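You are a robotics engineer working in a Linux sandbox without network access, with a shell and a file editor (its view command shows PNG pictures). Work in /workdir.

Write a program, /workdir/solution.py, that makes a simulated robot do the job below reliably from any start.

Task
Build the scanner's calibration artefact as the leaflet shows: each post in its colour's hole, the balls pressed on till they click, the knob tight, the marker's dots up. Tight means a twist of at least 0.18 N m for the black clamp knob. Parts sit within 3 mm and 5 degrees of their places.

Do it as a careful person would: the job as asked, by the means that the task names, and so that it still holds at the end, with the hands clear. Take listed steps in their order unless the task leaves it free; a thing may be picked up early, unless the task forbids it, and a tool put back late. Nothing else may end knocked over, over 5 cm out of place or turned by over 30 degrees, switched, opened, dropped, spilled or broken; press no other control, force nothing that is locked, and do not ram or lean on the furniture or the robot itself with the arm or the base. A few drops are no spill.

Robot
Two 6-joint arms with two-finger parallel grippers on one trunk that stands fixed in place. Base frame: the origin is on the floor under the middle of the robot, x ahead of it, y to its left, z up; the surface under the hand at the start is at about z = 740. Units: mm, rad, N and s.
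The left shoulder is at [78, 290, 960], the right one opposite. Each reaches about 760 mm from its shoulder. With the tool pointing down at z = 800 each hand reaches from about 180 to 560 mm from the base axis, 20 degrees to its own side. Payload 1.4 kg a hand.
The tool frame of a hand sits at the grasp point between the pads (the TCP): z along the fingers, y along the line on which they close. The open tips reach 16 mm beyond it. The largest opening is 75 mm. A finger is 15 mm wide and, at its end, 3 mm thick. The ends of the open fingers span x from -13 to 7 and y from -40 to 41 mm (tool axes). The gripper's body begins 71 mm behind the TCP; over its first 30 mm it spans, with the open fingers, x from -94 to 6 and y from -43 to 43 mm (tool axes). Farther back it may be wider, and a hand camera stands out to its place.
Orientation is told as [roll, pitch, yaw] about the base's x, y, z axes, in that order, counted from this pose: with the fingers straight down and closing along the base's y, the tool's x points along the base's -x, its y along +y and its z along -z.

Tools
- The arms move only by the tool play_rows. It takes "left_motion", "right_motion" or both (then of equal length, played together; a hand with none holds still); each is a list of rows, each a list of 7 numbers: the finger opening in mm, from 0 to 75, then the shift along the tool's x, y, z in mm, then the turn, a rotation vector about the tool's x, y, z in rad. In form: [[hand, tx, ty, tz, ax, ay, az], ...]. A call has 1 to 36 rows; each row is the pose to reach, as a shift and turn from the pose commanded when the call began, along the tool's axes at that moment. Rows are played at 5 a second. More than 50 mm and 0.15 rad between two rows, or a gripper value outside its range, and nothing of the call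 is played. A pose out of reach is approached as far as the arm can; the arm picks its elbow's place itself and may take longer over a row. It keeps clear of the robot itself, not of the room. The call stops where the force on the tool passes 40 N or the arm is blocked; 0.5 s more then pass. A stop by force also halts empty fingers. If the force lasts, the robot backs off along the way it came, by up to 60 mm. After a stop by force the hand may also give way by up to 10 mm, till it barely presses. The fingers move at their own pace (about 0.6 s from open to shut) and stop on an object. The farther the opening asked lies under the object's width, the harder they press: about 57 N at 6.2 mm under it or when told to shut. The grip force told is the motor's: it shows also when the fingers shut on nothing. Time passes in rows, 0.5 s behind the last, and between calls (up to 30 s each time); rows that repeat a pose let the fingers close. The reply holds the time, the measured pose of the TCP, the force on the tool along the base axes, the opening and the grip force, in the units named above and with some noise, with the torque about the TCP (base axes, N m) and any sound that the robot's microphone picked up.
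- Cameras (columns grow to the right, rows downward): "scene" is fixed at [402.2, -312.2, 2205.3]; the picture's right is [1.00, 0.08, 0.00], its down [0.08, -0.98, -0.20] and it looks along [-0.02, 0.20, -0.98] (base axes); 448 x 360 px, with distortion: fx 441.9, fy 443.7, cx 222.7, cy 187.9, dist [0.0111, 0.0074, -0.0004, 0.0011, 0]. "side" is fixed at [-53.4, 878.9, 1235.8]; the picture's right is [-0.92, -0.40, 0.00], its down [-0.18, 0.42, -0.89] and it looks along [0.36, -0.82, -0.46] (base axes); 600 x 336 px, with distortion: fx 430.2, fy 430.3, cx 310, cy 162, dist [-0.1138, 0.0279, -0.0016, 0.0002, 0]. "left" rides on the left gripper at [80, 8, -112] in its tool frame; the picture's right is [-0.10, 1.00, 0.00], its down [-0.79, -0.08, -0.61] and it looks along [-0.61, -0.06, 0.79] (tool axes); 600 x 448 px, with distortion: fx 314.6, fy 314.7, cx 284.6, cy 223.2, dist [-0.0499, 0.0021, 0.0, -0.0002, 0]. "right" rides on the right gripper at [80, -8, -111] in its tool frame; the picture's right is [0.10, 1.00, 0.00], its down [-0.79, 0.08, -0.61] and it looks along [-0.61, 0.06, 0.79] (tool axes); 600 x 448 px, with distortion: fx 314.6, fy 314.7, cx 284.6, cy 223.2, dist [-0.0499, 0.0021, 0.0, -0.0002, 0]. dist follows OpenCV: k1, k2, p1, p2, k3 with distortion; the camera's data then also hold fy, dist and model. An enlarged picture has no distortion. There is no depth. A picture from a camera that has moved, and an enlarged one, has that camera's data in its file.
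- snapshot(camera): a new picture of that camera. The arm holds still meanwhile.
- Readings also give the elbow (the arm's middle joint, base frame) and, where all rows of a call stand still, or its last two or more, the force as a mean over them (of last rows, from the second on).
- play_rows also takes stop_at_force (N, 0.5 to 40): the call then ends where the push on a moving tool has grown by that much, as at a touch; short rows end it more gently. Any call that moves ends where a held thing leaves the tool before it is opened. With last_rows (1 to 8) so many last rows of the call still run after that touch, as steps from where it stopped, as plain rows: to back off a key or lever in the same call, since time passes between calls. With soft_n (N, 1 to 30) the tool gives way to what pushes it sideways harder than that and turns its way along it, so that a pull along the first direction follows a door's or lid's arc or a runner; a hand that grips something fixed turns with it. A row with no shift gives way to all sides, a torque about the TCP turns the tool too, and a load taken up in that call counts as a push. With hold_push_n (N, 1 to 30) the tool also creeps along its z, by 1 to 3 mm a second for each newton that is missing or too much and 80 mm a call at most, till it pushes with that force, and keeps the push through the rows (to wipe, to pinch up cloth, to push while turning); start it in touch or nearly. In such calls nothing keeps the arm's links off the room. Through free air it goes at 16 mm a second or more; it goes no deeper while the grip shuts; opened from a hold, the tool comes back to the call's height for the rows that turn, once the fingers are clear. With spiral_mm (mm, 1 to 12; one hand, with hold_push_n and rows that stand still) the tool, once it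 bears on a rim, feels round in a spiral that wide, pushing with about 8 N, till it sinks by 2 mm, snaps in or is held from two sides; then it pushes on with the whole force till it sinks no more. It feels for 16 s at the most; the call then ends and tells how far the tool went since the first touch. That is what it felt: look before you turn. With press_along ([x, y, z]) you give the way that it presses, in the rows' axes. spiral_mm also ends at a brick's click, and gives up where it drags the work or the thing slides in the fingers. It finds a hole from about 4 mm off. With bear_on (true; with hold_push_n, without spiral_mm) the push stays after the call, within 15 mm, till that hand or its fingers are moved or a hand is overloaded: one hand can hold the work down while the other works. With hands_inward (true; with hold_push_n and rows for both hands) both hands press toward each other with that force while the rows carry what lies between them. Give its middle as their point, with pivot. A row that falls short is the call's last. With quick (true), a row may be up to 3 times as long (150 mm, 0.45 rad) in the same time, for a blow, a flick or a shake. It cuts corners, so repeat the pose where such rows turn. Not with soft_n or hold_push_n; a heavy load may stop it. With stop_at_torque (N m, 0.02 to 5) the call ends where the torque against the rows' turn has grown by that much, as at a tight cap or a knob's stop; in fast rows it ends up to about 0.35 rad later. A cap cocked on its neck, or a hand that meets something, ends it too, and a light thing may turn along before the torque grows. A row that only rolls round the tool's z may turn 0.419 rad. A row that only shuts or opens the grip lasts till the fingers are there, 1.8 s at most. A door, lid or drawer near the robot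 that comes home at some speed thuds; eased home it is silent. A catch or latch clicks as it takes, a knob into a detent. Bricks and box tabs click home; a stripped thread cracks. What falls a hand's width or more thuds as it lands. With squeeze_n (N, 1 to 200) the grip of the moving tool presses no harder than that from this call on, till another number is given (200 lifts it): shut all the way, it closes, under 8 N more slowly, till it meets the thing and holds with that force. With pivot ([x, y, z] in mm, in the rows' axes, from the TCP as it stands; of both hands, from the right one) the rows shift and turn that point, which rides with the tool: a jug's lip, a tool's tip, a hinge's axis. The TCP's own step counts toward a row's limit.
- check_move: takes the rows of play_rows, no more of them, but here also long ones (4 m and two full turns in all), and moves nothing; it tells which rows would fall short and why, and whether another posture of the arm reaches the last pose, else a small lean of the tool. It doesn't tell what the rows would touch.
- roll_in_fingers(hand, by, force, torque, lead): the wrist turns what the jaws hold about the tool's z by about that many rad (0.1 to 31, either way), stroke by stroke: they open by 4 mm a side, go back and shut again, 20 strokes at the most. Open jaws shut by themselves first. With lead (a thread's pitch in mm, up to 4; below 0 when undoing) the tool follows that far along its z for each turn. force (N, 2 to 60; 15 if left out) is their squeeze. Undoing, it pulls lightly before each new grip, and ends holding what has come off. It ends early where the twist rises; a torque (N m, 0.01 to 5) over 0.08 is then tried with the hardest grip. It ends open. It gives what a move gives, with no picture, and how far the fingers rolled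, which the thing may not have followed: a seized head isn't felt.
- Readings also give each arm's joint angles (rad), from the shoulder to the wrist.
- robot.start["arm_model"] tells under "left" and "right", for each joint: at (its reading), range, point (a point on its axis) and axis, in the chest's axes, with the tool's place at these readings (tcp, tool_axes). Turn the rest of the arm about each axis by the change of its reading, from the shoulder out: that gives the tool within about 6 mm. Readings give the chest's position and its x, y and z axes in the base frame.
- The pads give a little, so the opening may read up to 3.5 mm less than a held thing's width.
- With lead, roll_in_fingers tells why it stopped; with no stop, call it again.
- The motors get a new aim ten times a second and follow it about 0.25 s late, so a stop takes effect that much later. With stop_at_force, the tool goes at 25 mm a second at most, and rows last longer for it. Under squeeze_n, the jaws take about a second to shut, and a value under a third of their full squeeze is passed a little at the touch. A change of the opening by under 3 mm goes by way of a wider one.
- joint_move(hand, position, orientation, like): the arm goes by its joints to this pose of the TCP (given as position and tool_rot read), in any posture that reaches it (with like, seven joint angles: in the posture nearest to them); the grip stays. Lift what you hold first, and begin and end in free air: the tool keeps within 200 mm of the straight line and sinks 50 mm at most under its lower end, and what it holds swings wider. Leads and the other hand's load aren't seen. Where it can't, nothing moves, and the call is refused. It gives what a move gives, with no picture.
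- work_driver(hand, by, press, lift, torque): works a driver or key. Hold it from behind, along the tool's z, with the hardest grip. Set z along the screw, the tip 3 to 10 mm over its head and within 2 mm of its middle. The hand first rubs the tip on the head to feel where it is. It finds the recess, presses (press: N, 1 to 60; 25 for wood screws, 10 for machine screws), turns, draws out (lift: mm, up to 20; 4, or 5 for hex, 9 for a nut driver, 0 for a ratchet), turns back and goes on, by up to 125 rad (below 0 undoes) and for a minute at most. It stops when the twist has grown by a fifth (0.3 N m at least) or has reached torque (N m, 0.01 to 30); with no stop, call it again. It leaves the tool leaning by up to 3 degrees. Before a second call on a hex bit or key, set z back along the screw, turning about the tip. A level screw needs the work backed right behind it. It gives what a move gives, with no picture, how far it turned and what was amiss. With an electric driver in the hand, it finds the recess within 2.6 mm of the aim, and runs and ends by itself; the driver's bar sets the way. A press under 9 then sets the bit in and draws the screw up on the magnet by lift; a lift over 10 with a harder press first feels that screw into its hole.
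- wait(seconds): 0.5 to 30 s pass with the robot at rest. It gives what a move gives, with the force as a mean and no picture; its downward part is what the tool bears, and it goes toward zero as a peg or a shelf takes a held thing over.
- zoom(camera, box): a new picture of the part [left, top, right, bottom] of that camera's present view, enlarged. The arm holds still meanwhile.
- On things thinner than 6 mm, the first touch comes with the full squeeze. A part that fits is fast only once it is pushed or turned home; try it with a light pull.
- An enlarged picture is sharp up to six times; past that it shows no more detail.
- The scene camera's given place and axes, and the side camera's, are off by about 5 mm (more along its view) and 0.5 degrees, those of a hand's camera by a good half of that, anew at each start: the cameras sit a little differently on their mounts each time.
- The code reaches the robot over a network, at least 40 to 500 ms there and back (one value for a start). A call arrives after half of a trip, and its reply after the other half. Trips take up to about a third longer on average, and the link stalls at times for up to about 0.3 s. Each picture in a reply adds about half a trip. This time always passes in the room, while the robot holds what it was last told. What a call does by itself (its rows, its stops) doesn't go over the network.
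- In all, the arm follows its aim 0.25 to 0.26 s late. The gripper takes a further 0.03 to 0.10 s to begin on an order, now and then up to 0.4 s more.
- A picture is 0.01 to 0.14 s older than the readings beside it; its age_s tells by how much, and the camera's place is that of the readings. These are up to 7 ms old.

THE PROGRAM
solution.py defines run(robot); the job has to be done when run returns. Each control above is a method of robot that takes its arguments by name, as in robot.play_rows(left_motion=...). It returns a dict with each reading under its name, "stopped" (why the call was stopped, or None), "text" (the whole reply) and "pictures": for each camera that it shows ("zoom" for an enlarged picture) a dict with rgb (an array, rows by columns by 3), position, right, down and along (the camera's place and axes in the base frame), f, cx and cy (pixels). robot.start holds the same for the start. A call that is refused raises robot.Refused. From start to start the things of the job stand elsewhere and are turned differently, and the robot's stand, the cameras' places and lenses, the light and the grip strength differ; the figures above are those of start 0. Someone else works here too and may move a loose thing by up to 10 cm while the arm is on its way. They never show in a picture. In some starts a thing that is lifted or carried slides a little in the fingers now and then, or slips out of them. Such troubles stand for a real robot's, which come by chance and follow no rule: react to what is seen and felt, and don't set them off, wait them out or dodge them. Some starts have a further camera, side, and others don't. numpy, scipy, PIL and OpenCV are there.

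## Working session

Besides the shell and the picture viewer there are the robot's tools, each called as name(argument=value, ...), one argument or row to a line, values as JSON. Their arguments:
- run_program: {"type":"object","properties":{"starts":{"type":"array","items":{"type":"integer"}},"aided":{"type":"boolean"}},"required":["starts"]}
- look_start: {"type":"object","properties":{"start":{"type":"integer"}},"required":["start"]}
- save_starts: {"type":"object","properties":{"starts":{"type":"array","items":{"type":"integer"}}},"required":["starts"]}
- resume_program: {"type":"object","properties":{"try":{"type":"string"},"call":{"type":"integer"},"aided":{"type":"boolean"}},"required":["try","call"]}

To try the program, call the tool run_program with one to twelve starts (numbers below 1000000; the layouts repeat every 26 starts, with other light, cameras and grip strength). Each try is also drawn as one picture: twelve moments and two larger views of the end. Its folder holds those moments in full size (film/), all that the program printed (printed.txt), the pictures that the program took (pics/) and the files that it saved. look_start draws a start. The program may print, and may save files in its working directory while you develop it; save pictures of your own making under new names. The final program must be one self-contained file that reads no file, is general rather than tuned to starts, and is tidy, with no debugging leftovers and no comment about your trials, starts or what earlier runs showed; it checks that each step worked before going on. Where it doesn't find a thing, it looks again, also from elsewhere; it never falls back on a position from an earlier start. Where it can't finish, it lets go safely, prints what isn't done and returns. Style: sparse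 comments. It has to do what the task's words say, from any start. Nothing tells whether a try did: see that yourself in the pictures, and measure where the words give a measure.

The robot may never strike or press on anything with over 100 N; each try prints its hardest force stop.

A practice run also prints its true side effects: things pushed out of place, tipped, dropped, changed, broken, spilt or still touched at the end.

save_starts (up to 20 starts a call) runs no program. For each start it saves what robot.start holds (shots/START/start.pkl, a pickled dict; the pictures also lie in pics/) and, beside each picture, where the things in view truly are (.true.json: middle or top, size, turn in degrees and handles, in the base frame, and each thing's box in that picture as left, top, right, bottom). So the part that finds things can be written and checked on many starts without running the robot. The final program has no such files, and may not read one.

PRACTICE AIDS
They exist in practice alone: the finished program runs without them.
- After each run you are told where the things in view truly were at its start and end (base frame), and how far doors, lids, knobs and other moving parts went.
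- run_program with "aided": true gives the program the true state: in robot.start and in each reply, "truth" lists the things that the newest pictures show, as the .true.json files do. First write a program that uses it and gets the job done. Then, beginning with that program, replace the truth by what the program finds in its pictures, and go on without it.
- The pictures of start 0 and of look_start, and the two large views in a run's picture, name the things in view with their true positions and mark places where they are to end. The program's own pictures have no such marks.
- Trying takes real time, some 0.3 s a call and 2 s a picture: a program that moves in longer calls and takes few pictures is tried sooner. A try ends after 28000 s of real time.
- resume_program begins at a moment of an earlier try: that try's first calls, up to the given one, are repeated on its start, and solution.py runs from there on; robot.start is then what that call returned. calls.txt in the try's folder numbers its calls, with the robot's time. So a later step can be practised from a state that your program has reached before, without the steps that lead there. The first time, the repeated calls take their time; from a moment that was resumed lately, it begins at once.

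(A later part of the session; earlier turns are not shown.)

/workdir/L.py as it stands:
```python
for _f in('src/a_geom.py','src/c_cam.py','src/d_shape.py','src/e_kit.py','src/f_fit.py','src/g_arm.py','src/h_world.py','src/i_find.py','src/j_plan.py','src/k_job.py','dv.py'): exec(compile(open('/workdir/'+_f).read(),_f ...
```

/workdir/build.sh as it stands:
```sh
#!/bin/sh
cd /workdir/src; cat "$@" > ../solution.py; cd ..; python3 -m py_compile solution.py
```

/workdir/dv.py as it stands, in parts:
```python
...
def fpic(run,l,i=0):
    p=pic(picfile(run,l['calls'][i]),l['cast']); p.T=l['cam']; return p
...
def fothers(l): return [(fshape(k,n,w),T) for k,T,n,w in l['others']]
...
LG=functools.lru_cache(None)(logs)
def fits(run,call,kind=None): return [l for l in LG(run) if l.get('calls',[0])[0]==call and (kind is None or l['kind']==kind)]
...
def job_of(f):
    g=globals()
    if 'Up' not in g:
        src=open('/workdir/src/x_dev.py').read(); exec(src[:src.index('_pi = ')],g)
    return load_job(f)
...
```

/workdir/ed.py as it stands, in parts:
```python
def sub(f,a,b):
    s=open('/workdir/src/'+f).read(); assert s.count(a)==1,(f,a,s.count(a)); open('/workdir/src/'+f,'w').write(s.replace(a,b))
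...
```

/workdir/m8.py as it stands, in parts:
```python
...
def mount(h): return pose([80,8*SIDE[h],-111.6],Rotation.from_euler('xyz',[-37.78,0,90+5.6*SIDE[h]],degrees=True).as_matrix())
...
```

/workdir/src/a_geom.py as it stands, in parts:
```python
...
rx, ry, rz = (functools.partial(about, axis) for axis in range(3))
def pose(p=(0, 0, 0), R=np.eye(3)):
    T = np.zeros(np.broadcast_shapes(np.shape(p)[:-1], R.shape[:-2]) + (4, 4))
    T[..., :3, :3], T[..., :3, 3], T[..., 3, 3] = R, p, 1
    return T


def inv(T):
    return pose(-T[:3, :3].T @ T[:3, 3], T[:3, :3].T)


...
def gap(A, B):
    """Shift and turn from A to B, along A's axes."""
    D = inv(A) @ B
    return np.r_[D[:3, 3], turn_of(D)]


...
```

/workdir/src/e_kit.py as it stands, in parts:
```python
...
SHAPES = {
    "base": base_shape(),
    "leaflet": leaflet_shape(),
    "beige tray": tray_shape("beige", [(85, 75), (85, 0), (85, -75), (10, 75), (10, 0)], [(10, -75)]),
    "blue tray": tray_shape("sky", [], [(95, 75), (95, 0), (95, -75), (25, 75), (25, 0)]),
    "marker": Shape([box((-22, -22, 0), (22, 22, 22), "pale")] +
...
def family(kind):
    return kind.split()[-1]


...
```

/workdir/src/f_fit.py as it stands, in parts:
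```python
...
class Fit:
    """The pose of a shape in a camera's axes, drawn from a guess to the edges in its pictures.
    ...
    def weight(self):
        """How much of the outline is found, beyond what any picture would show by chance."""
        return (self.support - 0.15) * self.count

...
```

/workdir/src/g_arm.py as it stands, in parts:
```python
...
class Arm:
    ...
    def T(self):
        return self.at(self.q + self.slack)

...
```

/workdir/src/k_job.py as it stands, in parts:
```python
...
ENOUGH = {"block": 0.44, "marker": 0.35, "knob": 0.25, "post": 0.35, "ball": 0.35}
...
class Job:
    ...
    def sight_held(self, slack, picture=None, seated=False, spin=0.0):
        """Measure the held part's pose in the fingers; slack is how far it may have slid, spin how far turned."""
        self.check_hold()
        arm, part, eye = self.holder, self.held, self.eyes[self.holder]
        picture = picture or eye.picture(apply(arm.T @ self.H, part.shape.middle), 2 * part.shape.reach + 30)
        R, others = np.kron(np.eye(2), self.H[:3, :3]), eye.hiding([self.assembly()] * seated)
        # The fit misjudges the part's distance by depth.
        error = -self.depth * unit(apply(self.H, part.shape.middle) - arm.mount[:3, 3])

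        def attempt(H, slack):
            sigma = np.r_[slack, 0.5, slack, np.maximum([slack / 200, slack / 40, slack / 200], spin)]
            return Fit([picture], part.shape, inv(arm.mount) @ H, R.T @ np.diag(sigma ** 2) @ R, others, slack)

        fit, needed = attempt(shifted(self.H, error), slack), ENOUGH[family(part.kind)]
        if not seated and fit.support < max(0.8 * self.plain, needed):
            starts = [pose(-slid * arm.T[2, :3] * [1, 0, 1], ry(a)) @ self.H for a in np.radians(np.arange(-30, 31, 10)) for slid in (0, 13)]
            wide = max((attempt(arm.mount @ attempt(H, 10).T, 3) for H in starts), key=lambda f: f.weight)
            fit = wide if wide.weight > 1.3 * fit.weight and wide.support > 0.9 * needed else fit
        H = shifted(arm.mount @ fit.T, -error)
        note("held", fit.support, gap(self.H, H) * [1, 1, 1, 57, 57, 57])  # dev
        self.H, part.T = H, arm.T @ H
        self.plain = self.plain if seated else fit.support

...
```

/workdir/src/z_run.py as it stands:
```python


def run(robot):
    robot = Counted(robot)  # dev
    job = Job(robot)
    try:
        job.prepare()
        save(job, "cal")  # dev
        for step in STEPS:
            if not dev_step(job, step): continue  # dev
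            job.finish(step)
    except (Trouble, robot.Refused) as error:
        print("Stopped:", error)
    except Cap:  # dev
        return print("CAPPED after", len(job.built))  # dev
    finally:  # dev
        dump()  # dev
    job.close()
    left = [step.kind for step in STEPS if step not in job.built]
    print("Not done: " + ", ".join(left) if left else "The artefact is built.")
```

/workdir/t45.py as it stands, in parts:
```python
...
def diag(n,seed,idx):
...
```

```bash
cd /workdir; cat src/h_world.py src/i_find.py src/e_kit.py
```

```text
class Thing:
    def __init__(self, kind, T):
        self.kind, self.shape, self.T = kind, SHAPES[kind], T
        self.inspected, self.set_aside = False, False

    @property
    def middle(self):
        return apply(self.T, self.shape.middle)


class Eye:
    """A hand's camera, and the calibration of its arm from sightings of things that were surveyed."""

    def __init__(self, robot, arm):
        self.robot, self.arm, self.sightings = robot, arm, []
        data = robot.start["pictures"][arm.hand]
        self.lens, self.cast = View(data), colour_cast(data["rgb"])
        self.told = inv(self.lens.T) @ read_pose(robot.start, arm.hand)
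        fit = Fit([Picture(data, self.cast)], finger_shape(arm.width), inv(arm.mount), [2.0] * 3 + [0.004] * 3, search=5)
        arm.mount = inv(fit.T)
        # The offsets are small, and with the arm's shift they leave the fingers about right in the middle of the table.
        points, axes, T = arm_frames(arm.hand, ik(arm.hand, pose([380, 170 * SIDE[arm.hand], 800], DOWN))[0])
        errors = np.eye(9)
        errors[6:, :6] = np.cross(axes, T[:3, 3] - points).T
        self.prior = errors.T @ np.diag(np.array([0.01, 0.01, 0.01, 0.06, 0.03, 0.05, 14, 12, 5]) ** -2) @ errors

    @property
    def T(self):
        return self.arm.T @ self.arm.mount

    def picture(self, at=None, span=None):
        """A picture from the hand; with at and span (mm), an enlarged one of that spot."""
        hand, lens = self.arm.hand, self.lens
        if at is None:
            reply = self.robot.snapshot(camera=hand)
        else:
            P = apply(inv(self.T), at)
            half = lens.size / 2 * np.clip(span * lens.f[0] / abs(P[2]) / lens.size[1], 0.2, 1.0)
            middle = np.clip(lens.pixel(P), half, lens.size - half)
            corners = [int(v) for v in (*(middle - half), *(middle + half))]
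            reply = self.robot.zoom(camera=hand, box=corners)
        self.arm.listen(reply)
        picture = Picture(reply["pictures"][hand if at is None else "zoom"], self.cast)
        before = self.arm.T  # dev
        self.arm.q = joints_at(hand, picture.T @ self.told, self.arm.q)
        if norm(gap(before, self.arm.T)[:3]) > 0.7: note("CREPT", self.arm.T[:3, 3] - before[:3, 3])  # dev
        picture.T = self.T
        return picture

    def hiding(self, things=()):
        """The hand and these things, in the camera's axes."""
        back = inv(self.T)
        return [(hand_shape(round(self.arm.width)), inv(self.arm.mount))] + [(t.shape, back @ t.T) for t in things]

    def learn(self, seen, known, noise):
        """Fit the arm's offsets anew, with one more thing seen at one pose (camera axes) and known at another."""
        arm = self.arm
        self.sightings = [s for s in self.sightings if np.abs(s[0] - arm.q).max() > 0.12 or s[3][3] != noise[3]]
        self.sightings.append((arm.q + arm.slack, arm.mount @ seen, known, np.array(noise, float)))
        x = np.r_[arm.offset, arm.shift]
        for stage in range(5):
            A, b = self.prior, -self.prior @ x
            for q, X, W, sigma in self.sightings:
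                points, axes, T = arm_frames(arm.hand, q + x[:6])
                S = T @ X
                J = np.c_[np.vstack([np.cross(axes, S[:3, 3] - points).T, axes.T]), np.eye(6)[:, :3]] / sigma[:, None]
                e = np.r_[W[:3, 3] - S[:3, 3] - x[6:], turn_of(W @ inv(S))] / sigma
                w = 1 / (1 + e @ e / 30) if stage > 1 else 1.0
                A, b = A + w * J.T @ J, b + w * J.T @ e
            x += np.linalg.solve(A, b)
        arm.offset, arm.shift = x[:6], x[6:]


def wide_fit(picture, shape, guess, others, search, rolls, sizes):
    """The best of several fits, started turned about the line of sight and nearer or farther."""
    middle, starts = apply(guess, shape.middle), []
    for roll, size in itertools.product(rolls, sizes):
        T = shifted(pose(R=turn(roll * unit(middle))) @ guess, (size - 1) * middle)
        trace = Trace(picture, shape, T, others)
        if len(trace.P) > 8:
            score, grid = trace.shifts(search * trace.scale)
            mid = trace.uv.mean(0)
            starts.append((score.max(), pose(R=swing(picture.ray(mid), picture.ray(mid + grid[score.argmax()]))) @ T))
    fits = []
    for T in [T for _, T in sorted(starts, key=lambda s: -s[0])[:3]] or [guess]:
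        for _ in range(2):
            fit = Fit([picture], shape, T, [15] * 3 + [0.08] * 3, others)
            T = fit.T
        fits.append(fit)
    return max(fits, key=lambda f: f.support)


# The way that a ball's collar points. Votes are for each of a set of ways, in the camera's axes.

WAYS = directions(3000)[600:]


def in_view(fit, P):
    seen = fit.pictures[0].inside(fit.pictures[0].pixel(P), 2)
    for other, S in fit.others:
        back = inv(S)
        seen &= other.first_hit(back[:3, 3], apply(back, P), 1.0)[0] > 1.01
    return seen


def edge_votes(fit, ways):
    """Sharp edges along the collar's rim and sides."""
    picture, centre = fit.pictures[0], apply(fit.T, BALL_Z * UP)
    scale, sight, D = picture.f[0] / norm(centre), unit(centre), ways[:, None]
    u, a = unit(np.cross(D, sight)), np.linspace(0, 2 * np.pi, 32, endpoint=False)[:, None]
    out = np.cos(a) * u + np.sin(a) * np.cross(D, u)
    sides = [h * D + s * COLLAR * u for h in (15.0, 16.3, 17.6, 18.9) for s in (-1, 1)]
    P, along = np.hstack([BALL_Z * D + COLLAR * out, *sides]), np.hstack([np.cross(D, out), *[D] * 8])
    length = np.c_[1.57 * ((out @ sight < 0) | (D @ sight < 0)), np.full((len(D), 8), 2.0)]
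    beside = np.linalg.norm(np.cross(P, sight), axis=-1) - BALL_R
    length *= (np.abs(beside) > 0.3 + 2.5 / scale) & ((beside > 0) | (P @ sight < 0))
    length[length > 0] *= in_view(fit, centre + P[length > 0])
    uv = picture.pixel(centre + P)
    tangent = (picture.pixel(centre + P + along) - uv) / scale
    normal, near = unit(tangent)[..., ::-1] * [1, -1], max(1.0, 0.5 * scale)

    def slope(k):
        a, b = (sample(picture.vivid, uv + (k + d) * normal) for d in (-1, 1))
        return np.sqrt(((a - b) ** 2).mean(-1)) / (4 + 0.024 * (a + b).mean(-1))

    edge = np.maximum(np.max([slope(k) for k in (-near, 0, near)], 0) - 0.35 * (slope(-near - 3) + slope(near + 3)), 0)
    return ((edge / (1 + edge) - np.where(beside > 0, 0.2, 0.35)) * length * np.linalg.norm(tangent, axis=-1)).sum(1)


def colour_votes(fit, ways):
    """Colours beside the sphere that are no mere shade of its surroundings."""
    picture, centre = fit.pictures[0], apply(fit.T, BALL_Z * UP)
    ring = circle(ORIGIN, centre, 1.0, 0.07)[0]
    P = np.arange(BALL_R + 0.7, BALL_R + 5.6, 0.7)[:, None, None] * ring
    close, far = (np.log(sample(picture.smooth, picture.pixel(centre + Q)) + 8) for Q in (P, np.array([24 * ring, 27 * ring])))
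    d = close[:, None] - np.vstack([np.roll(far, k, 1) for k in range(-10, 11, 5)])
    light = d.mean(-1)
    odd = (3 * d.var(-1) / (0.02 + 0.04 * np.abs(light)) ** 2 + (np.maximum(light, 0) / 0.08) ** 2).min(1).ravel()
    P, across = P.reshape(-1, 3), unit(np.cross(ways, centre))
    x, y, facing = unit(np.cross(centre, across)) @ P.T, across @ P.T, np.abs(ways @ unit(centre))[:, None]
    end = BALL_Z * np.sqrt(1 - facing ** 2) + facing * np.sqrt(np.maximum(COLLAR ** 2 - y * y, 0))
    return ((np.abs(y) < COLLAR) & (x > 0) & (x < end)) @ ((odd / (1 + odd) - 0.35) * in_view(fit, centre + P))


def pointed(T, way):
    """A ball's pose, turned about its centre so that its collar points that way."""
    R = swing(-T[:3, 2], way) @ T[:3, :3]
    return pose(apply(T, BALL_Z * UP) - BALL_Z * R[:, 2], R)


def dots_amiss(fit):
    """Whether the marker's large face in view is the other one than the fit has it."""
    picture, eye = fit.pictures[0], inv(fit.T)[:3, 3]
    if abs(eye[2] - 11) < 25:
        return False
    dots, gaps = (apply(fit.T, [(x, y, 22 * (eye[2] > 11)) for x in at for y in at]) for at in ((-12.9, 0, 12.9), (-6.45, 6.45)))
    dark, light = (np.median(sample(picture.smooth, picture.pixel(P)[None]).mean(-1)) for P in (dots, gaps))
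    note("dots", dark, light, eye[2] > 11)  # dev
    return (light > 1.2 * dark) != (eye[2] > 11)


# Finding the kit in a picture from above.

def stitch(whole, tiles):
    """One large picture without distortion, from a camera's picture and its enlargements."""
    f = float(np.median([tile.f[0] for tile in tiles]))
    corners = np.vstack([tile.ray([[0, 0], tile.size - 1])[:, :2] * f for tile in tiles])
    low, high = corners.min(0).round(), corners.max(0).round()
    uv = np.dstack(np.meshgrid(np.arange(low[0], high[0]), np.arange(low[1], high[1])))
    rays = np.dstack([uv / f, np.ones(uv.shape[:2])])
    coarse = sample(whole.rgb, whole.pixel(rays)).astype(np.float32)
    total, weights = 1e-3 * coarse, np.full(uv.shape[:2], 1e-3)
    for tile in tiles:
        at = tile.pixel(rays)
        weight = np.clip(np.minimum(at, tile.size - 1 - at).min(-1), 0, 8)
        part = cv2.remap(tile.rgb, *np.float32(at).transpose(2, 0, 1), cv2.INTER_CUBIC, borderMode=cv2.BORDER_REPLICATE)
        plain = (weight > 0) & (part.max(-1) < 245) & (coarse.max(-1) < 245)
        gain = np.median(coarse[plain].mean(-1) / (part[plain].mean(-1) + 1e-3)) if plain.any() else 1.0
        total, weights = total + part * (gain * weight)[..., None], weights + weight
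    rgb = np.float32(total / weights[..., None])
    return dict(rgb=rgb, gain=160 / np.median(rgb[weights > 1]), f=f, cx=-low[0], cy=-low[1],
                position=whole.T[:3, 3], right=whole.T[:3, 0], down=whole.T[:3, 1], along=whole.T[:3, 2])


class Chart:
    """A picture redrawn as a map of the plane at height z; columns are x, rows are y."""

    def __init__(self, picture, z, step):
        self.z, self.step = z, step
        self.xy = np.dstack(np.meshgrid(np.arange(120, 800, step), np.arange(-720, 720, step)))
        P = apply(inv(picture.T), np.dstack([self.xy, np.full(self.xy.shape[:2], z)]))
        uv = picture.pixel(P)
        self.seen = np.float32(picture.inside(uv) & (P[..., 2] > 0))
        rgb = sample(cv2.GaussianBlur(picture.smooth, (0, 0), 0.3 * step), uv)
        self.flat = Picture(dict(rgb=rgb, gain=picture.gain, f=1, cx=0, cy=0, position=UP,
                                 right=(1, 0, 0), down=(0, 1, 0), along=UP), picture.cast)
        self.grain = cv2.GaussianBlur(self.flat.grain() * self.seen[..., None], (0, 0), 0.7)

    def match(self, shape, T):
        """How well the shape, posed as T above the origin, fits at each point of the map."""
        n = int(np.abs(apply(T, shape.skin)[:, :2]).max() / self.step) + 4
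        eye = apply(inv(T), [0, 0, 1e4])
        P, _, across, _ = shape.edges(eye, self.step)
        P, across = apply(T, P), unit((across @ T[:3, :3].T)[:, :2])
        low = P[:, 2] < self.z + 25
        kernel = np.zeros((2 * n + 1, 2 * n + 1, 2), np.float32)
        double = np.c_[across[:, 0] ** 2 - across[:, 1] ** 2, 2 * across[:, 0] * across[:, 1]]
        np.add.at(kernel, tuple((P[low, 1::-1] / self.step + n).round().astype(int).T), double[low] / low.sum())
        heat = sum(cv2.filter2D(self.grain[..., k], -1, kernel[..., k]) for k in (0, 1))
        cells = np.dstack([*np.meshgrid(*[np.arange(-n, n + 1) * self.step] * 2), np.full(kernel.shape[:2], self.z)])
        names = shape.colours(eye, apply(inv(T), cells.reshape(-1, 3)))[1]
        colours = set(names) - {""}
        for name in colours:
            mask = np.float32(names == name).reshape(kernel.shape[:2])
            rim = cv2.dilate(mask, np.ones((7, 7))) - cv2.dilate(mask, np.ones((3, 3)))
            kernel = mask / mask.sum() - 0.5 * rim / max(rim.sum(), 1)
            heat += cv2.filter2D(self.flat.colour(name) * self.seen, -1, kernel) / len(colours)
        return heat


def likeness(picture, shape, T, others=()):
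    """How well the picture shows the shape's colours at pose T (camera axes), where no other thing explains them."""
    uv = picture.pixel(apply(T, shape.skin))
    uv = np.dstack(np.meshgrid(*np.linspace(uv.min(0), uv.max(0), 40).T)).reshape(-1, 2)
    uv = uv[picture.inside(uv)]
    if not len(uv):
        return 0.0
    rays, back = picture.ray(uv), inv(T)
    t, names = shape.colours(back[:3, 3], apply(back, rays))
    news = np.ones(len(uv))
    for other, S in others:
        depth, behind = other.colours(inv(S)[:3, 3], apply(inv(S), rays))
        news[behind == names] = 0.3
        names[depth < t] = ""
    shares = [(sample(picture.colour(name), uv[None])[0] * news)[names == name].mean()
              for name in set(names) - {""} if (names == name).sum() > 12]
    return float(np.mean(shares)) if shares else 0.0


def ground(things, P, solids=None):
    """Height of whatever lies under the points; solids=1 leaves out what stands up from a plate."""
    z = np.full(len(P), TABLE_Z)
    for thing in things:
        back = inv(thing.T)
        eye = apply(back, [*P[:, :2].mean(0), 1e5])
        for solid in thing.shape.solids[:solids]:
            enter, leave = solid.cut(eye, apply(back, P * [1, 1, 0]) - eye)
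            z = np.where(enter < leave, np.maximum(z, 1e5 * (1 - enter)), z)
    return z


def resting(kind, R, xy, supports):
    """The pose of a part, turned by R, with its middle over xy and lying on the supports."""
    shape = SHAPES[kind]
    P = (shape.skin - shape.middle) @ R.T
    foot = np.array([*xy, 0.0])
    if is_round(kind):
        z = ground(supports, foot + circle(ORIGIN, UP, 5, 5, 8)[0], 1)
        foot[2] = np.median(z)
    else:
        sole = P[P[:, 2] < P[:, 2].min() + 1]
        sole = np.vstack([sole * k for k in (1, 0.85, 0.7, 0.5, 0.3)])
        A = np.c_[sole[:, :2], np.ones(len(sole))]
        a, b, foot[2] = optimize.linprog([0, 0, 1], -A, -ground(supports, sole + foot), bounds=(None, None)).x
        R = swing(UP, [-a, -b, 1]) @ R
    return pose(foot - P[:, 2].min() * UP - R @ shape.middle, R)


def doubt(T, shift, lift, tilt, spin):
    """Covariance of a pose that is sure to these amounts along and about the room's axes."""
    R = np.kron(np.eye(2), T[:3, :3])
    return R.T @ np.diag(np.square([shift, shift, lift, tilt, tilt, spin])) @ R


def peaks(heat, count, apart):
    heat, found = heat.copy(), []
    for _ in range(count):
        row, column = np.unravel_index(heat.argmax(), heat.shape)
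        found.append((row, column))
        cv2.circle(heat, (int(column), int(row)), int(apart), -9.0, -1)
    return found


def find(picture, kind, count, known, rests=None):
    """The likeliest things of a kind in a picture, with their scores; known things hide or carry them."""
    shape, camera = SHAPES[kind], inv(picture.T)
    loose = family(kind) in RESTS
    step, pitch = (1.5, 10) if loose else (3.0, 2)
    others = [(t.shape, camera @ t.T) for t in known]
    supports = [t for t in known if family(t.kind) in ("tray", "base")]
    found = []
    for R in rests or [np.eye(3)]:
        if loose:
            T = resting(kind, R, (0, 0), [])
            z = 4 + (apply(T, shape.middle)[2] if is_round(kind) else apply(T, shape.skin)[:, 2].max())
        else:
            T = pose([0, 0, TABLE_Z + PLATE * (kind == "base")])
            z = apply(T, shape.middle)[2]
        span = {"base": (0, 360), "tray": (-30, 30), "leaflet": (-30, 30)}.get(family(kind), (0, 180))
        yaws = np.radians(np.arange(*span, pitch + (kind == "base")))
        if is_round(kind) and abs(R[2, 2]) > 0.99:
            yaws = yaws[:1]
        chart = Chart(picture, z, step)
        heat, best = np.full(chart.seen.shape, -9.0, np.float32), np.zeros(chart.seen.shape)
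        for yaw in yaws:
            here = chart.match(shape, pose(R=rz(yaw)) @ T)
            best[here > heat], heat = yaw, np.maximum(heat, here)
        if loose:
            P = np.dstack([chart.xy, np.full(heat.shape, z)]).reshape(-1, 3)
            for t in known:
                if t.kind == "leaflet":
                    back = inv(t.T)
                    heat[np.isfinite(t.shape.first_hit(apply(back, picture.T[:3, 3]), apply(back, P))[0]).reshape(heat.shape)] = -9
        for cell in peaks(heat, count + (6 if loose else 1), 20 / step):
            flips = (0, np.pi) if loose and len(yaws) > 1 and abs(R[2, 2]) < 0.99 else (0,)
            tall = family(kind) == "post" and len(yaws) == 1
            slant = (picture.T[:2, 3] - chart.xy[cell]) / (picture.T[2, 3] - z)
            for flip, rise in itertools.product(flips, (-20, 0, 20) if tall else (0,)):
                turned, xy = rz(best[cell] + flip) @ R, chart.xy[cell] + rise * slant
                S = resting(kind, turned, xy, supports) if loose else pose([*xy, T[2, 3]], turned)
                for search in (8 if tall else 4, 0):
                    fit = Fit([picture], shape, camera @ S, doubt(S, 8, 0.5, 0.01, 0.15), others, search)
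                    S = picture.T @ fit.T
                    if loose:
                        S = resting(kind, rz(turn_of(S[:3, :3] @ turned.T)[2]) @ turned, apply(S, shape.middle)[:2], supports)
                odds = 1.0 if R[2, 2] > 0.99 or family(kind) == "post" else 0.75
                found.append((odds * fit.support * likeness(picture, shape, fit.T, others), Thing(kind, S)))
    kept = []
    for score, thing in sorted(found, key=lambda f: -f[0]):
        if all(norm(thing.middle - t.middle) > 16 for _, t in kept):
            kept.append((score, thing))
    return kept


# The kit, in mm. A part's origin is the middle of its underside, the base's the middle of its top.

TABLE_Z, PLATE, TRAY = 740.0, 22.0, 8.0
HOLES = (("red", (-57.0, 0.0)), ("red", (-12.0, -52.0)), ("yellow", (-22.0, 52.0)),
         ("yellow", (-92.0, -52.0)), ("blue", (-92.0, 52.0)))
STUD, PIN, FRAME = (50.0, 40.0), (74.0, 40.0), (62.0, -40.0)
STUD_TOP, PIN_TOP, KNOB_RISE = 48.0, 35.0, 5.5
BLOCKS = {"grey": (88.0, 54.0), "orange": (72.0, 44.0), "green": (56.0, 34.0)}
POSTS = {"red": 52.0, "yellow": 74.0, "blue": 96.0}
THICK, SPIGOT, TIP = 12.0, 13.0, 9.0
BALL_R, BALL_Z, COLLAR = 16.0, 20.0, 8.0


def base_shape(ring=13.5, hole=6.1, outer=28.1, inner=23.0, high=7.0):
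    solids = [box((-120, -80, -20), (120, 80, 0), "dark")]
    for colour, at in HOLES:
        solids += [disc(ring, 0.1, colour, at), disc(hole, 0.15, "dark", at)]
    x, y = FRAME
    for k in range(4):
        R = rz(k * np.pi / 2)
        corners = [R @ [u, v * u, z] + [x, y, 0] for z in (0, high) for u in (inner, outer) for v in (-1, 1)]
        solids.append(Hull(corners, None, [(6, 7)]))
    solids += [Rod(2.8, 0, STUD_TOP, None, STUD, ""), Rod(2.9, 0, PIN_TOP, None, PIN, "")]
    return Shape(solids)


def block_shape(colour):
    a, b = np.divide(BLOCKS[colour], 2)
    tint = "pale" if colour == "grey" else colour
    return Shape([box((-a, -b, 0), (a, b, THICK), tint)] +
                 [disc(3.5, THICK + 0.05, None, (x, 0)) for x in (-12, 12)], THICK / 2)


def post_shape(colour):
    top = POSTS[colour]
    return Shape([Rod(8.0, SPIGOT, top - TIP, colour), Rod(6.0, 0, SPIGOT, edges="s"),
                  Rod(3.5, top - TIP, top - 1, edges="s")], top / 2)


def tray_shape(colour, sockets, pins):
    return Shape([box((-140, -120, 0), (140, 120, TRAY), colour)] +
                 [Rod(11.5, TRAY, TRAY + 12, None, at, "t") for at in sockets] +
                 [Rod(3.5, TRAY, TRAY + 9, None, at, "") for at in pins], TRAY)


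def leaflet_shape():
    corners = [ry(np.pi / 6) @ p for p in itertools.product((0, 3), (-210, 210), (0, 297))]
    return Shape([Hull(corners, "pale", [(0, 2), (0, 1), (2, 3), (1, 3)])])


SHAPES = {
    "base": base_shape(),
    "leaflet": leaflet_shape(),
    "beige tray": tray_shape("beige", [(85, 75), (85, 0), (85, -75), (10, 75), (10, 0)], [(10, -75)]),
    "blue tray": tray_shape("sky", [], [(95, 75), (95, 0), (95, -75), (25, 75), (25, 0)]),
    "marker": Shape([box((-22, -22, 0), (22, 22, 22), "pale")] +
                    [disc(4.0, 22.05, None, (12.9 * x, 12.9 * y)) for x in (-1, 0, 1) for y in (-1, 0, 1)], 11),
    "knob": Shape([Rod(12.92, 12.8, 24, "dark", edges="bs"), Rod(12.42, 24, 25, "dark", edges="t"),
                   Rod(7.0, 2, 12.8, "dark", edges="s"), Rod(8.8, 0, 2, "dark", edges="bs")], 14),
    "ball": Shape([Globe(BALL_R, BALL_Z * UP, "pale"), Rod(COLLAR, 0, 7, edges="bs")], BALL_Z),
    **{colour + " block": block_shape(colour) for colour in BLOCKS},
    **{colour + " post": post_shape(colour) for colour in POSTS},
}


PARTS = ["grey block", "orange block", "green block", "knob", "marker", "red post", "red post",
         "yellow post", "yellow post", "blue post"] + ["ball"] * 5
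LYING, OVER = ry(np.pi / 2), ry(np.pi)
RESTS = {"block": [np.eye(3)], "marker": [np.eye(3), LYING, OVER], "knob": [np.eye(3), LYING, OVER],
         "post": [np.eye(3), LYING], "ball": [np.eye(3), ry(np.radians(66))]}


def family(kind):
    return kind.split()[-1]


def is_round(kind):
    return family(kind) in ("post", "ball", "knob")


FINGER = ((16, -7, 1.7), (4, -17.5, 4.1), (-10, -26.6, 6.3), (-28, -38, 13.55), (-43, -49, 19.9))


def finger_piece(width, side, levels, lines):
    return Hull([(x, side * (width / 2 + 0.25 + y), z) for z, front, thick in levels
                 for x in (front, 6) for y in (0, thick)], "dark", lines)


def finger_shape(width):
    return Shape([finger_piece(width, side, pair, [(0, 4), (3, 7)])
                  for side in (-1, 1) for pair in zip(FINGER, FINGER[1:])])


@functools.lru_cache(None)
def hand_shape(width):
    """The fingers and the gripper's body, in the tool's axes."""
    pieces = [(FINGER[0], FINGER[1], FINGER[2]), (FINGER[2], (-43, -52, 20)), ((-41, -70, 21), (-52, -94, 27), (-71, -94, 27))]
    lines = [(0, 4), (1, 5), (2, 6), (3, 7)]
    return Shape([finger_piece(width, side, levels, lines) for side in (-1, 1) for levels in pieces] +
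                 [box((-94, -45, -92), (6, 45, -66), "dark")])


def nominal_mount(hand):
    return pose((80, 8 * SIDE[hand], -111.6), rz(np.radians(90 + 5.6 * SIDE[hand])) @ rx(np.radians(-37.78)))
```

```bash
cd /workdir; cat dv.py | cut -c1-220; cat nt.sh; grep -n "held" runs/029_start33/notes.txt | sed -n 1,200p | grep -E "^\S*\[(4[3-5][0-9]|5[0-9])\]"
```

```text
import json,glob,pickle,sys,os
from PIL import Image
def load(f):
    d=json.load(open(f[:-4]+'.json')); d['rgb']=np.array(Image.open(f).convert('RGB')); return View(d)
def show(im,out='v/a.png',s=1):
    if s!=1: im=cv2.resize(im,None,fx=s,fy=s,interpolation=cv2.INTER_CUBIC)
    Image.fromarray(im).save(out)
def tile(ims,cols,out='v/a.png',s=1):
    h=max(i.shape[0] for i in ims);w=max(i.shape[1] for i in ims)
    W=np.zeros((h*((len(ims)+cols-1)//cols),w*min(cols,len(ims)),3),np.uint8)
    for j,i in enumerate(ims): W[(j//cols)*h:(j//cols)*h+i.shape[0],(j%cols)*w:(j%cols)*w+i.shape[1]]=i if i.ndim==3 else i[...,None]
    show(W,out,s)
np.set_printoptions(precision=2,suppress=True,linewidth=200)
def pic(f,cast=None):
    d=json.load(open(f[:-4]+'.json')); d['rgb']=np.array(Image.open(f).convert('RGB'))
    return Picture(d,colour_cast(d['rgb']) if cast is None else cast)
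def draw(p,items,s=2,crop=None):
    im=cv2.resize(p.rgb,None,fx=s,fy=s,interpolation=cv2.INTER_CUBIC); allp=[]
    for shape,T,others,col in items:
        t=Trace(p,shape,T,others); allp.append(t.uv)
        for u in t.uv: cv2.circle(im,tuple(np.round(((u+.5)*s-.5)*16).astype(int)),14,col,-1,cv2.LINE_AA,4)
    if crop:
        c=np.vstack(allp).mean(0)*s; x,y=np.clip(c-crop/2,0,np.maximum(np.array(im.shape[1::-1])-crop,0)).astype(int); im=im[y:y+crop,x:x+crop]
    return im
def rpy(T): return np.degrees(Rotation.from_matrix(T[:3,:3]).as_euler('xyz'))
from scipy.spatial import cKDTree
def refine(make,par,data,sigma,rounds=3,loose=2.0):
    """data: list of [picture,T,others,guess]; refines the shape parameters in par (dict)."""
    names=list(par)
    for it in range(rounds):
        sh=make(**par); shk=[make(**{**par,k:par[k]+0.01}) for k in names]
        A=np.eye(len(names))/loose**2;b=np.zeros(len(names));sup=[]
        for d in data:
            p,T,oth=d[:3]
            f=Fit([p],sh,T if len(d)<4 else d[3],sigma,oth,search=0 if len(d)<4 else 4); d[1]=f.T; sup.append(f.support)
            t=Trace(p,sh,f.T,oth)
            if len(t.P)<10: continue
            off,st=t.peaks(max(3,1.5*t.scale)); w=st*np.exp(-.5*(off/max(1.5,0.8*t.scale))**2); i=w.argmax(1); e=np.arange(len(i)); r=off[e,i]; w=w[e,i]**2
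            Jp=np.array([((p.pixel(apply(f.moved(x),t.P))-t.uv)*t.normal).sum(1)/x.sum() for x in np.diag([.01]*3+[1e-4]*3)]).T
            Js=[]
            for s in shk:
                k=Trace(p,s,f.T,oth); dist,j=cKDTree(k.P).query(t.P); Js.append(np.where(dist<0.05,((k.uv[j]-t.uv)*t.normal).sum(1)/0.01,0))
            J=np.c_[np.array(Js).T,Jp]; Hh=J.T@(J*w[:,None]); g=J.T@(w*r); n=len(names); Hh[n:,n:]+=f.prior
            if len(d)>3: g[n:]-=f.prior@gap(f.guess@f.middle,f.T@f.middle)
            K=Hh[:n,n:]@np.linalg.inv(Hh[n:,n:]); A+=Hh[:n,:n]-K@Hh[n:,:n]; b+=g[:n]-K@g[n:]
        dx=np.linalg.solve(A,b); par={k:float(par[k]+x) for k,x in zip(names,dx)}
        print(round(np.mean(sup),3),{k:round(v,2) for k,v in par.items()})
    print('sd',np.sqrt(np.diag(np.linalg.inv(A))))
    return par
COL=[(220,0,0),(0,140,0),(0,0,255),(200,120,0),(160,0,160),(0,160,160),(90,90,90)]
def plot(series,w=420,h=260,title='',dots=True):
    im=np.full((h,w,3),255,np.uint8); S=[np.c_[np.arange(len(s)),s] if np.ndim(s)==1 else np.asarray(s) for s in series]
    a=np.vstack(S); lo,hi=a.min(0),a.max(0); hi=np.maximum(hi,lo+1e-6)
    f=lambda p:np.c_[40+(p[:,0]-lo[0])/(hi[0]-lo[0])*(w-50),h-20-(p[:,1]-lo[1])/(hi[1]-lo[1])*(h-40)].round().astype(np.int32)
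    for y in np.linspace(lo[1],hi[1],5):
        v=f(np.array([[lo[0],y]]))[0,1]; cv2.line(im,(40,v),(w,v),(220,220,220)); cv2.putText(im,'%.3g'%y,(0,v+4),0,.35,(0,0,0))
    for x in np.linspace(lo[0],hi[0],5):
        u=f(np.array([[x,lo[1]]]))[0,0]; cv2.line(im,(u,20),(u,h-20),(220,220,220)); cv2.putText(im,'%.3g'%x,(u-14,h-5),0,.35,(0,0,0))
    for s,c in zip(S,COL*5):
        P=f(s); cv2.polylines(im,[P],False,c,1,cv2.LINE_AA)
        if dots:
            for p in P: cv2.circle(im,tuple(p),1,c,-1)
    cv2.putText(im,title,(45,13),0,.45,(0,0,0)); return im
def lp(l):
    return Picture(l['pic'],l['pic']['cast'])
def logs(run,*tags): return [l for l in pickle.load(open(f'runs/{run}/log.pkl','rb')) if not tags or l['tag'] in tags]
def hid(l): return [(hand_shape(round(l['width'])),inv(l['mount']))]
def sv(n):
    d=pickle.load(open(f'sv/{n}.pkl','rb')); p=Picture(d,d['cast']); p.truth=d['truth']; return p
SV=[0,1,2,3,4,5,7,8,9,10,12,13,14,15,18,19]
def u8(a): return np.clip(a,0,255).astype(np.uint8)
def ortho(v,x0,x1,y0,y1,z,s=1):
    ys,xs=np.mgrid[x1:x0:-1/s,y1:y0:-1/s]; P=np.dstack([ys,xs,np.full(xs.shape,z)]); uv=v.pixel(apply(inv(v.T),P))
    return u8(sample(v.rgb,uv)*v.inside(uv)[...,None])
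def overlay(p,things,s=1):
    im=u8(cv2.resize(p.rgb,None,fx=s,fy=s,interpolation=cv2.INTER_CUBIC))
    for t in things:
        tr=Trace(p,t.shape,inv(p.T)@t.T,(),2.5)
        for u in tr.uv: cv2.circle(im,tuple(np.round(((u+.5)*s-.5)*16).astype(int)),8,(255,0,255),-1,cv2.LINE_AA,4)
    return im
def found(n): return [Thing(k,T) for k,T in pickle.load(open(f'sv/found{n}.pkl','rb'))]
def fpic(run,l,i=0):
    p=pic(picfile(run,l['calls'][i]),l['cast']); p.T=l['cam']; return p
@functools.lru_cache(None)
def picmap(run):
    calls=[int(x.split()[0]) for x in open(f'runs/{run}/calls.txt') if x.split()[-1] in('snapshot','zoom')]
    fs=sorted([f for f in glob.glob(f'runs/{run}/pics/*.png') if '/000_' not in f],key=lambda f:int(f.split('/')[-1].split('_')[0]))
    return dict(zip(calls[::-1],fs[::-1]))
def picfile(run,call): return picmap(run)[call]
def fshape(name,n,w=0):
    if name=='hand': return hand_shape(round(w))
    if name!='asm': return SHAPES[name]
    S=list(SHAPES['base'].solids)
    for st in DEVSTEPS:
        if len(S)>=n: break
        S+=[s.moved(st.T[:3,3]) for s in SHAPES[st.kind].solids]
    return Shape(S)
def fothers(l): return [(fshape(k,n,w),T) for k,T,n,w in l['others']]
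def fshow(run,l,i=0,s=1,X=None):
    p=fpic(run,l,i); im=draw(p,[(fshape(l['kind'],l['n']),l['X'] if X is None else X,fothers(l),(255,0,255))],s); cv2.putText(im,f"{l['calls'][i]} {l['support']:.2f}",(4,18),0,.6,(255,0,0),2); return im
DEVSTEPS=STEPS
LG=functools.lru_cache(None)(logs)
def fits(run,call,kind=None): return [l for l in LG(run) if l.get('calls',[0])[0]==call and (kind is None or l['kind']==kind)]
def vshow(items,cols=4,s=0.62):
    """items: (run,call[,index or None])"""
    ims=[]
    for run,call,*k in items:
        run=run if '_' in run else '024_start'+run; F=fits(run,call); k=k[0] if k else 'best'
        if F and k is not None: ims.append(fshow(run,max(F,key=lambda l:l['support']) if k=='best' else F[k]))
        else:
            im=load(picfile(run,call)).rgb.copy(); cv2.putText(im,str(call),(4,18),0,.6,(255,0,0),2); ims.append(im)
    tile([u8(255*(i/255.)**0.7) for i in ims],cols,s=s)
def job_of(f):
    g=globals()
    if 'Up' not in g:
        src=open('/workdir/src/x_dev.py').read(); exec(src[:src.index('_pi = ')],g)
    return load_job(f)
note=lambda *a:None
#!/bin/sh
# nt.sh RUN FROM TO [grep -v pattern]
awk -F'[][]' -v a=$2 -v b=$3 '$2>=a && $2<=b' runs/$1/notes.txt | grep -v "${4:-SAVED}" | sed 's/  */ /g; s/\[ /[/g; s/ \]/]/g' | cut -c1-${W:-130}
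36:[53] held 0.66 [0.77 0.07 0.7  0.9  1.47 0.22]
37:[55] held 0.65 [  1.37   0.13  -8.19   0.34 -10.51  -0.26]
336:[439] held 0.43 [-0.57 -0.32 -0.02 -0.33  1.02  0.  ]
337:[442] held 0.39 [-0.61  0.22  0.95  0.14 -0.24 -0.  ]
341:[446] held 0.40 [ 16.     0.01 -10.24  -1.05 -31.53  -0.37]
347:[451] held 0.53 [-0.31 -0.28  0.17 -0.32  0.53  0.01]
350:[458] held 0.49 [-0.06 -0.03 -0.11 -0.03  0.08  0.  ]
```

```bash
cd /workdir; cat > t46.py <<'E'
exec(open('L.py').read())
def replay(run,call):
    F=[l for l in fits(run,call) if l['tag']=='attempt']
    if not F: print(run,call,'none'); return
    l=F[0]; job=job_of(run+'/cal'); 
    hand=[x for x in LG(run) if x['tag']=='q' and x['call']<call][-1]['hand']; arm=[a for a in job.arms if a.hand==hand][0]
    p=fpic(run,l); mount=arm.mount; H0=mount@l['guess']; T=l['cam']@inv(mount); shape=SHAPES[l['kind']]; others=fothers(l)
    R=np.kron(np.eye(2),H0[:3,:3])
    def attempt(H,slack):
        sigma=np.r_[slack,.5,slack,slack/200,slack/40,slack/200]
        return Fit([p],shape,inv(mount)@H,R.T@np.diag(sigma**2)@R,others,slack)
    fit=Fit([p],shape,l['guess'],l['sigma'],others,4)
    starts=[pose(-slid*T[2,:3]*[1,0,1],ry(a))@H0 for a in np.radians(np.arange(-30,31,10)) for slid in (0,13)]
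    W=[attempt(mount@attempt(H,10).T,3) for H in starts]; wide=max(W,key=lambda f:f.weight)
    print(run,call,l['kind'],'plain %.2f n=%d w=%.0f'%(fit.support,fit.count,fit.weight),'| wide %.2f n=%d w=%.0f'%(wide.support,wide.count,wide.weight),gap(H0,mount@wide.T)*[1,1,1,57,57,57],'ACCEPT' if wide.weight>1.3*fit.weight and wide.support>.9*ENOUGH[family(l['kind'])] else 'keep')
for r,c in [('029_start33',446),('028_start28',671),('028_start35',651),('028_start45',511),('029_start33',55)]:
    try: replay(r,c)
    except Exception as e: print(r,c,repr(e))
E
python3 t46.py
```

```text
029_start33 446 red post plain 0.31 n=72 w=12 | wide 0.38 n=70 w=16 [-0.55 -0.04  1.85 -0.48 -2.02 -0.01] ACCEPT
028_start28 671 marker plain 0.29 n=334 w=47 | wide 0.30 n=336 w=50 [ 2.01  0.09  0.99 -0.05  1.11 -0.85] keep
028_start35 651 marker plain 0.17 n=336 w=8 | wide 0.49 n=341 w=115 [-0.12 -0.11 -6.06 -2.22  0.25 -0.11] ACCEPT
028_start45 511 marker plain 0.18 n=387 w=12 | wide 0.56 n=385 w=159 [ -1.69  -0.15 -14.67  -0.08  13.26  -0.76] ACCEPT
029_start33 55 grey block plain 0.50 n=203 w=72 | wide 0.64 n=164 w=81 [  1.36   0.12  -8.17   0.34 -10.48  -0.27] keep
```

```bash
cd /workdir; python3 - <<'E'
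exec(open('ed.py').read())
sub('src/f_fit.py','return (self.support - 0.15) * self.count','return (self.support - 0.15) * self.count ** 0.5')
sub('src/k_job.py','wide.weight > 1.3 * fit.weight','wide.weight > 1.17 * fit.weight')
E
sed -i 's/1.3\*fit.weight/1.17*fit.weight/; s/w=%.0f/w=%.2f/g' t46.py; python3 t46.py; cat ed.py
```

```text
029_start33 446 red post plain 0.31 n=72 w=11.80 | wide 0.38 n=70 w=16.41 [-0.55 -0.04  1.85 -0.48 -2.02 -0.01] ACCEPT
028_start28 671 marker plain 0.29 n=334 w=47.01 | wide 0.30 n=336 w=49.66 [ 2.01  0.09  0.99 -0.05  1.11 -0.85] keep
028_start35 651 marker plain 0.17 n=336 w=7.68 | wide 0.49 n=341 w=114.61 [-0.12 -0.11 -6.06 -2.22  0.25 -0.11] ACCEPT
028_start45 511 marker plain 0.18 n=387 w=11.73 | wide 0.56 n=385 w=158.77 [ -1.69  -0.15 -14.67  -0.08  13.26  -0.76] ACCEPT
029_start33 55 grey block plain 0.50 n=203 w=71.81 | wide 0.64 n=164 w=80.80 [  1.36   0.12  -8.17   0.34 -10.48  -0.27] keep
def sub(f,a,b):
    s=open('/workdir/src/'+f).read(); assert s.count(a)==1,(f,a,s.count(a)); open('/workdir/src/'+f,'w').write(s.replace(a,b))
def cut(f,a,b,new):
    """replace from the start of a up to (not including) b"""
    s=open('/workdir/src/'+f).read(); assert s.count(a)==1,(f,a,s.count(a)); i=s.index(a); j=s.index(b,i+1) if b else len(s); open('/workdir/src/'+f,'w').write(s[:i]+new+s[j:])Traceback (most recent call last):
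  File "<stdin>", line 2, in <module>
  File "<string>", line 2, in sub
FileNotFoundError: [Errno 2] No such file or directory: '/workdir/src/src/f_fit.py'
```

```bash
cd /workdir; python3 - <<'E'
exec(open('ed.py').read())
sub('f_fit.py','return (self.support - 0.15) * self.count','return (self.support - 0.15) * self.count ** 0.5')
sub('k_job.py','wide.weight > 1.3 * fit.weight','wide.weight > 1.17 * fit.weight')
E
python3 t46.py; ./build.sh $(cat lib.txt) z_run.py
```

```text
029_start33 446 red post plain 0.31 n=72 w=1.39 | wide 0.38 n=70 w=1.96 [-0.55 -0.04  1.85 -0.48 -2.02 -0.01] ACCEPT
028_start28 671 marker plain 0.29 n=334 w=2.57 | wide 0.30 n=336 w=2.71 [ 2.01  0.09  0.99 -0.05  1.11 -0.85] keep
028_start35 651 marker plain 0.17 n=336 w=0.42 | wide 0.49 n=341 w=6.21 [-0.12 -0.11 -6.06 -2.22  0.25 -0.11] ACCEPT
028_start45 511 marker plain 0.18 n=387 w=0.60 | wide 0.56 n=385 w=8.09 [ -1.69  -0.15 -14.67  -0.08  13.26  -0.76] ACCEPT
029_start33 55 grey block plain 0.50 n=203 w=5.04 | wide 0.64 n=164 w=6.31 [  1.36   0.12  -8.17   0.34 -10.48  -0.27] ACCEPT
```

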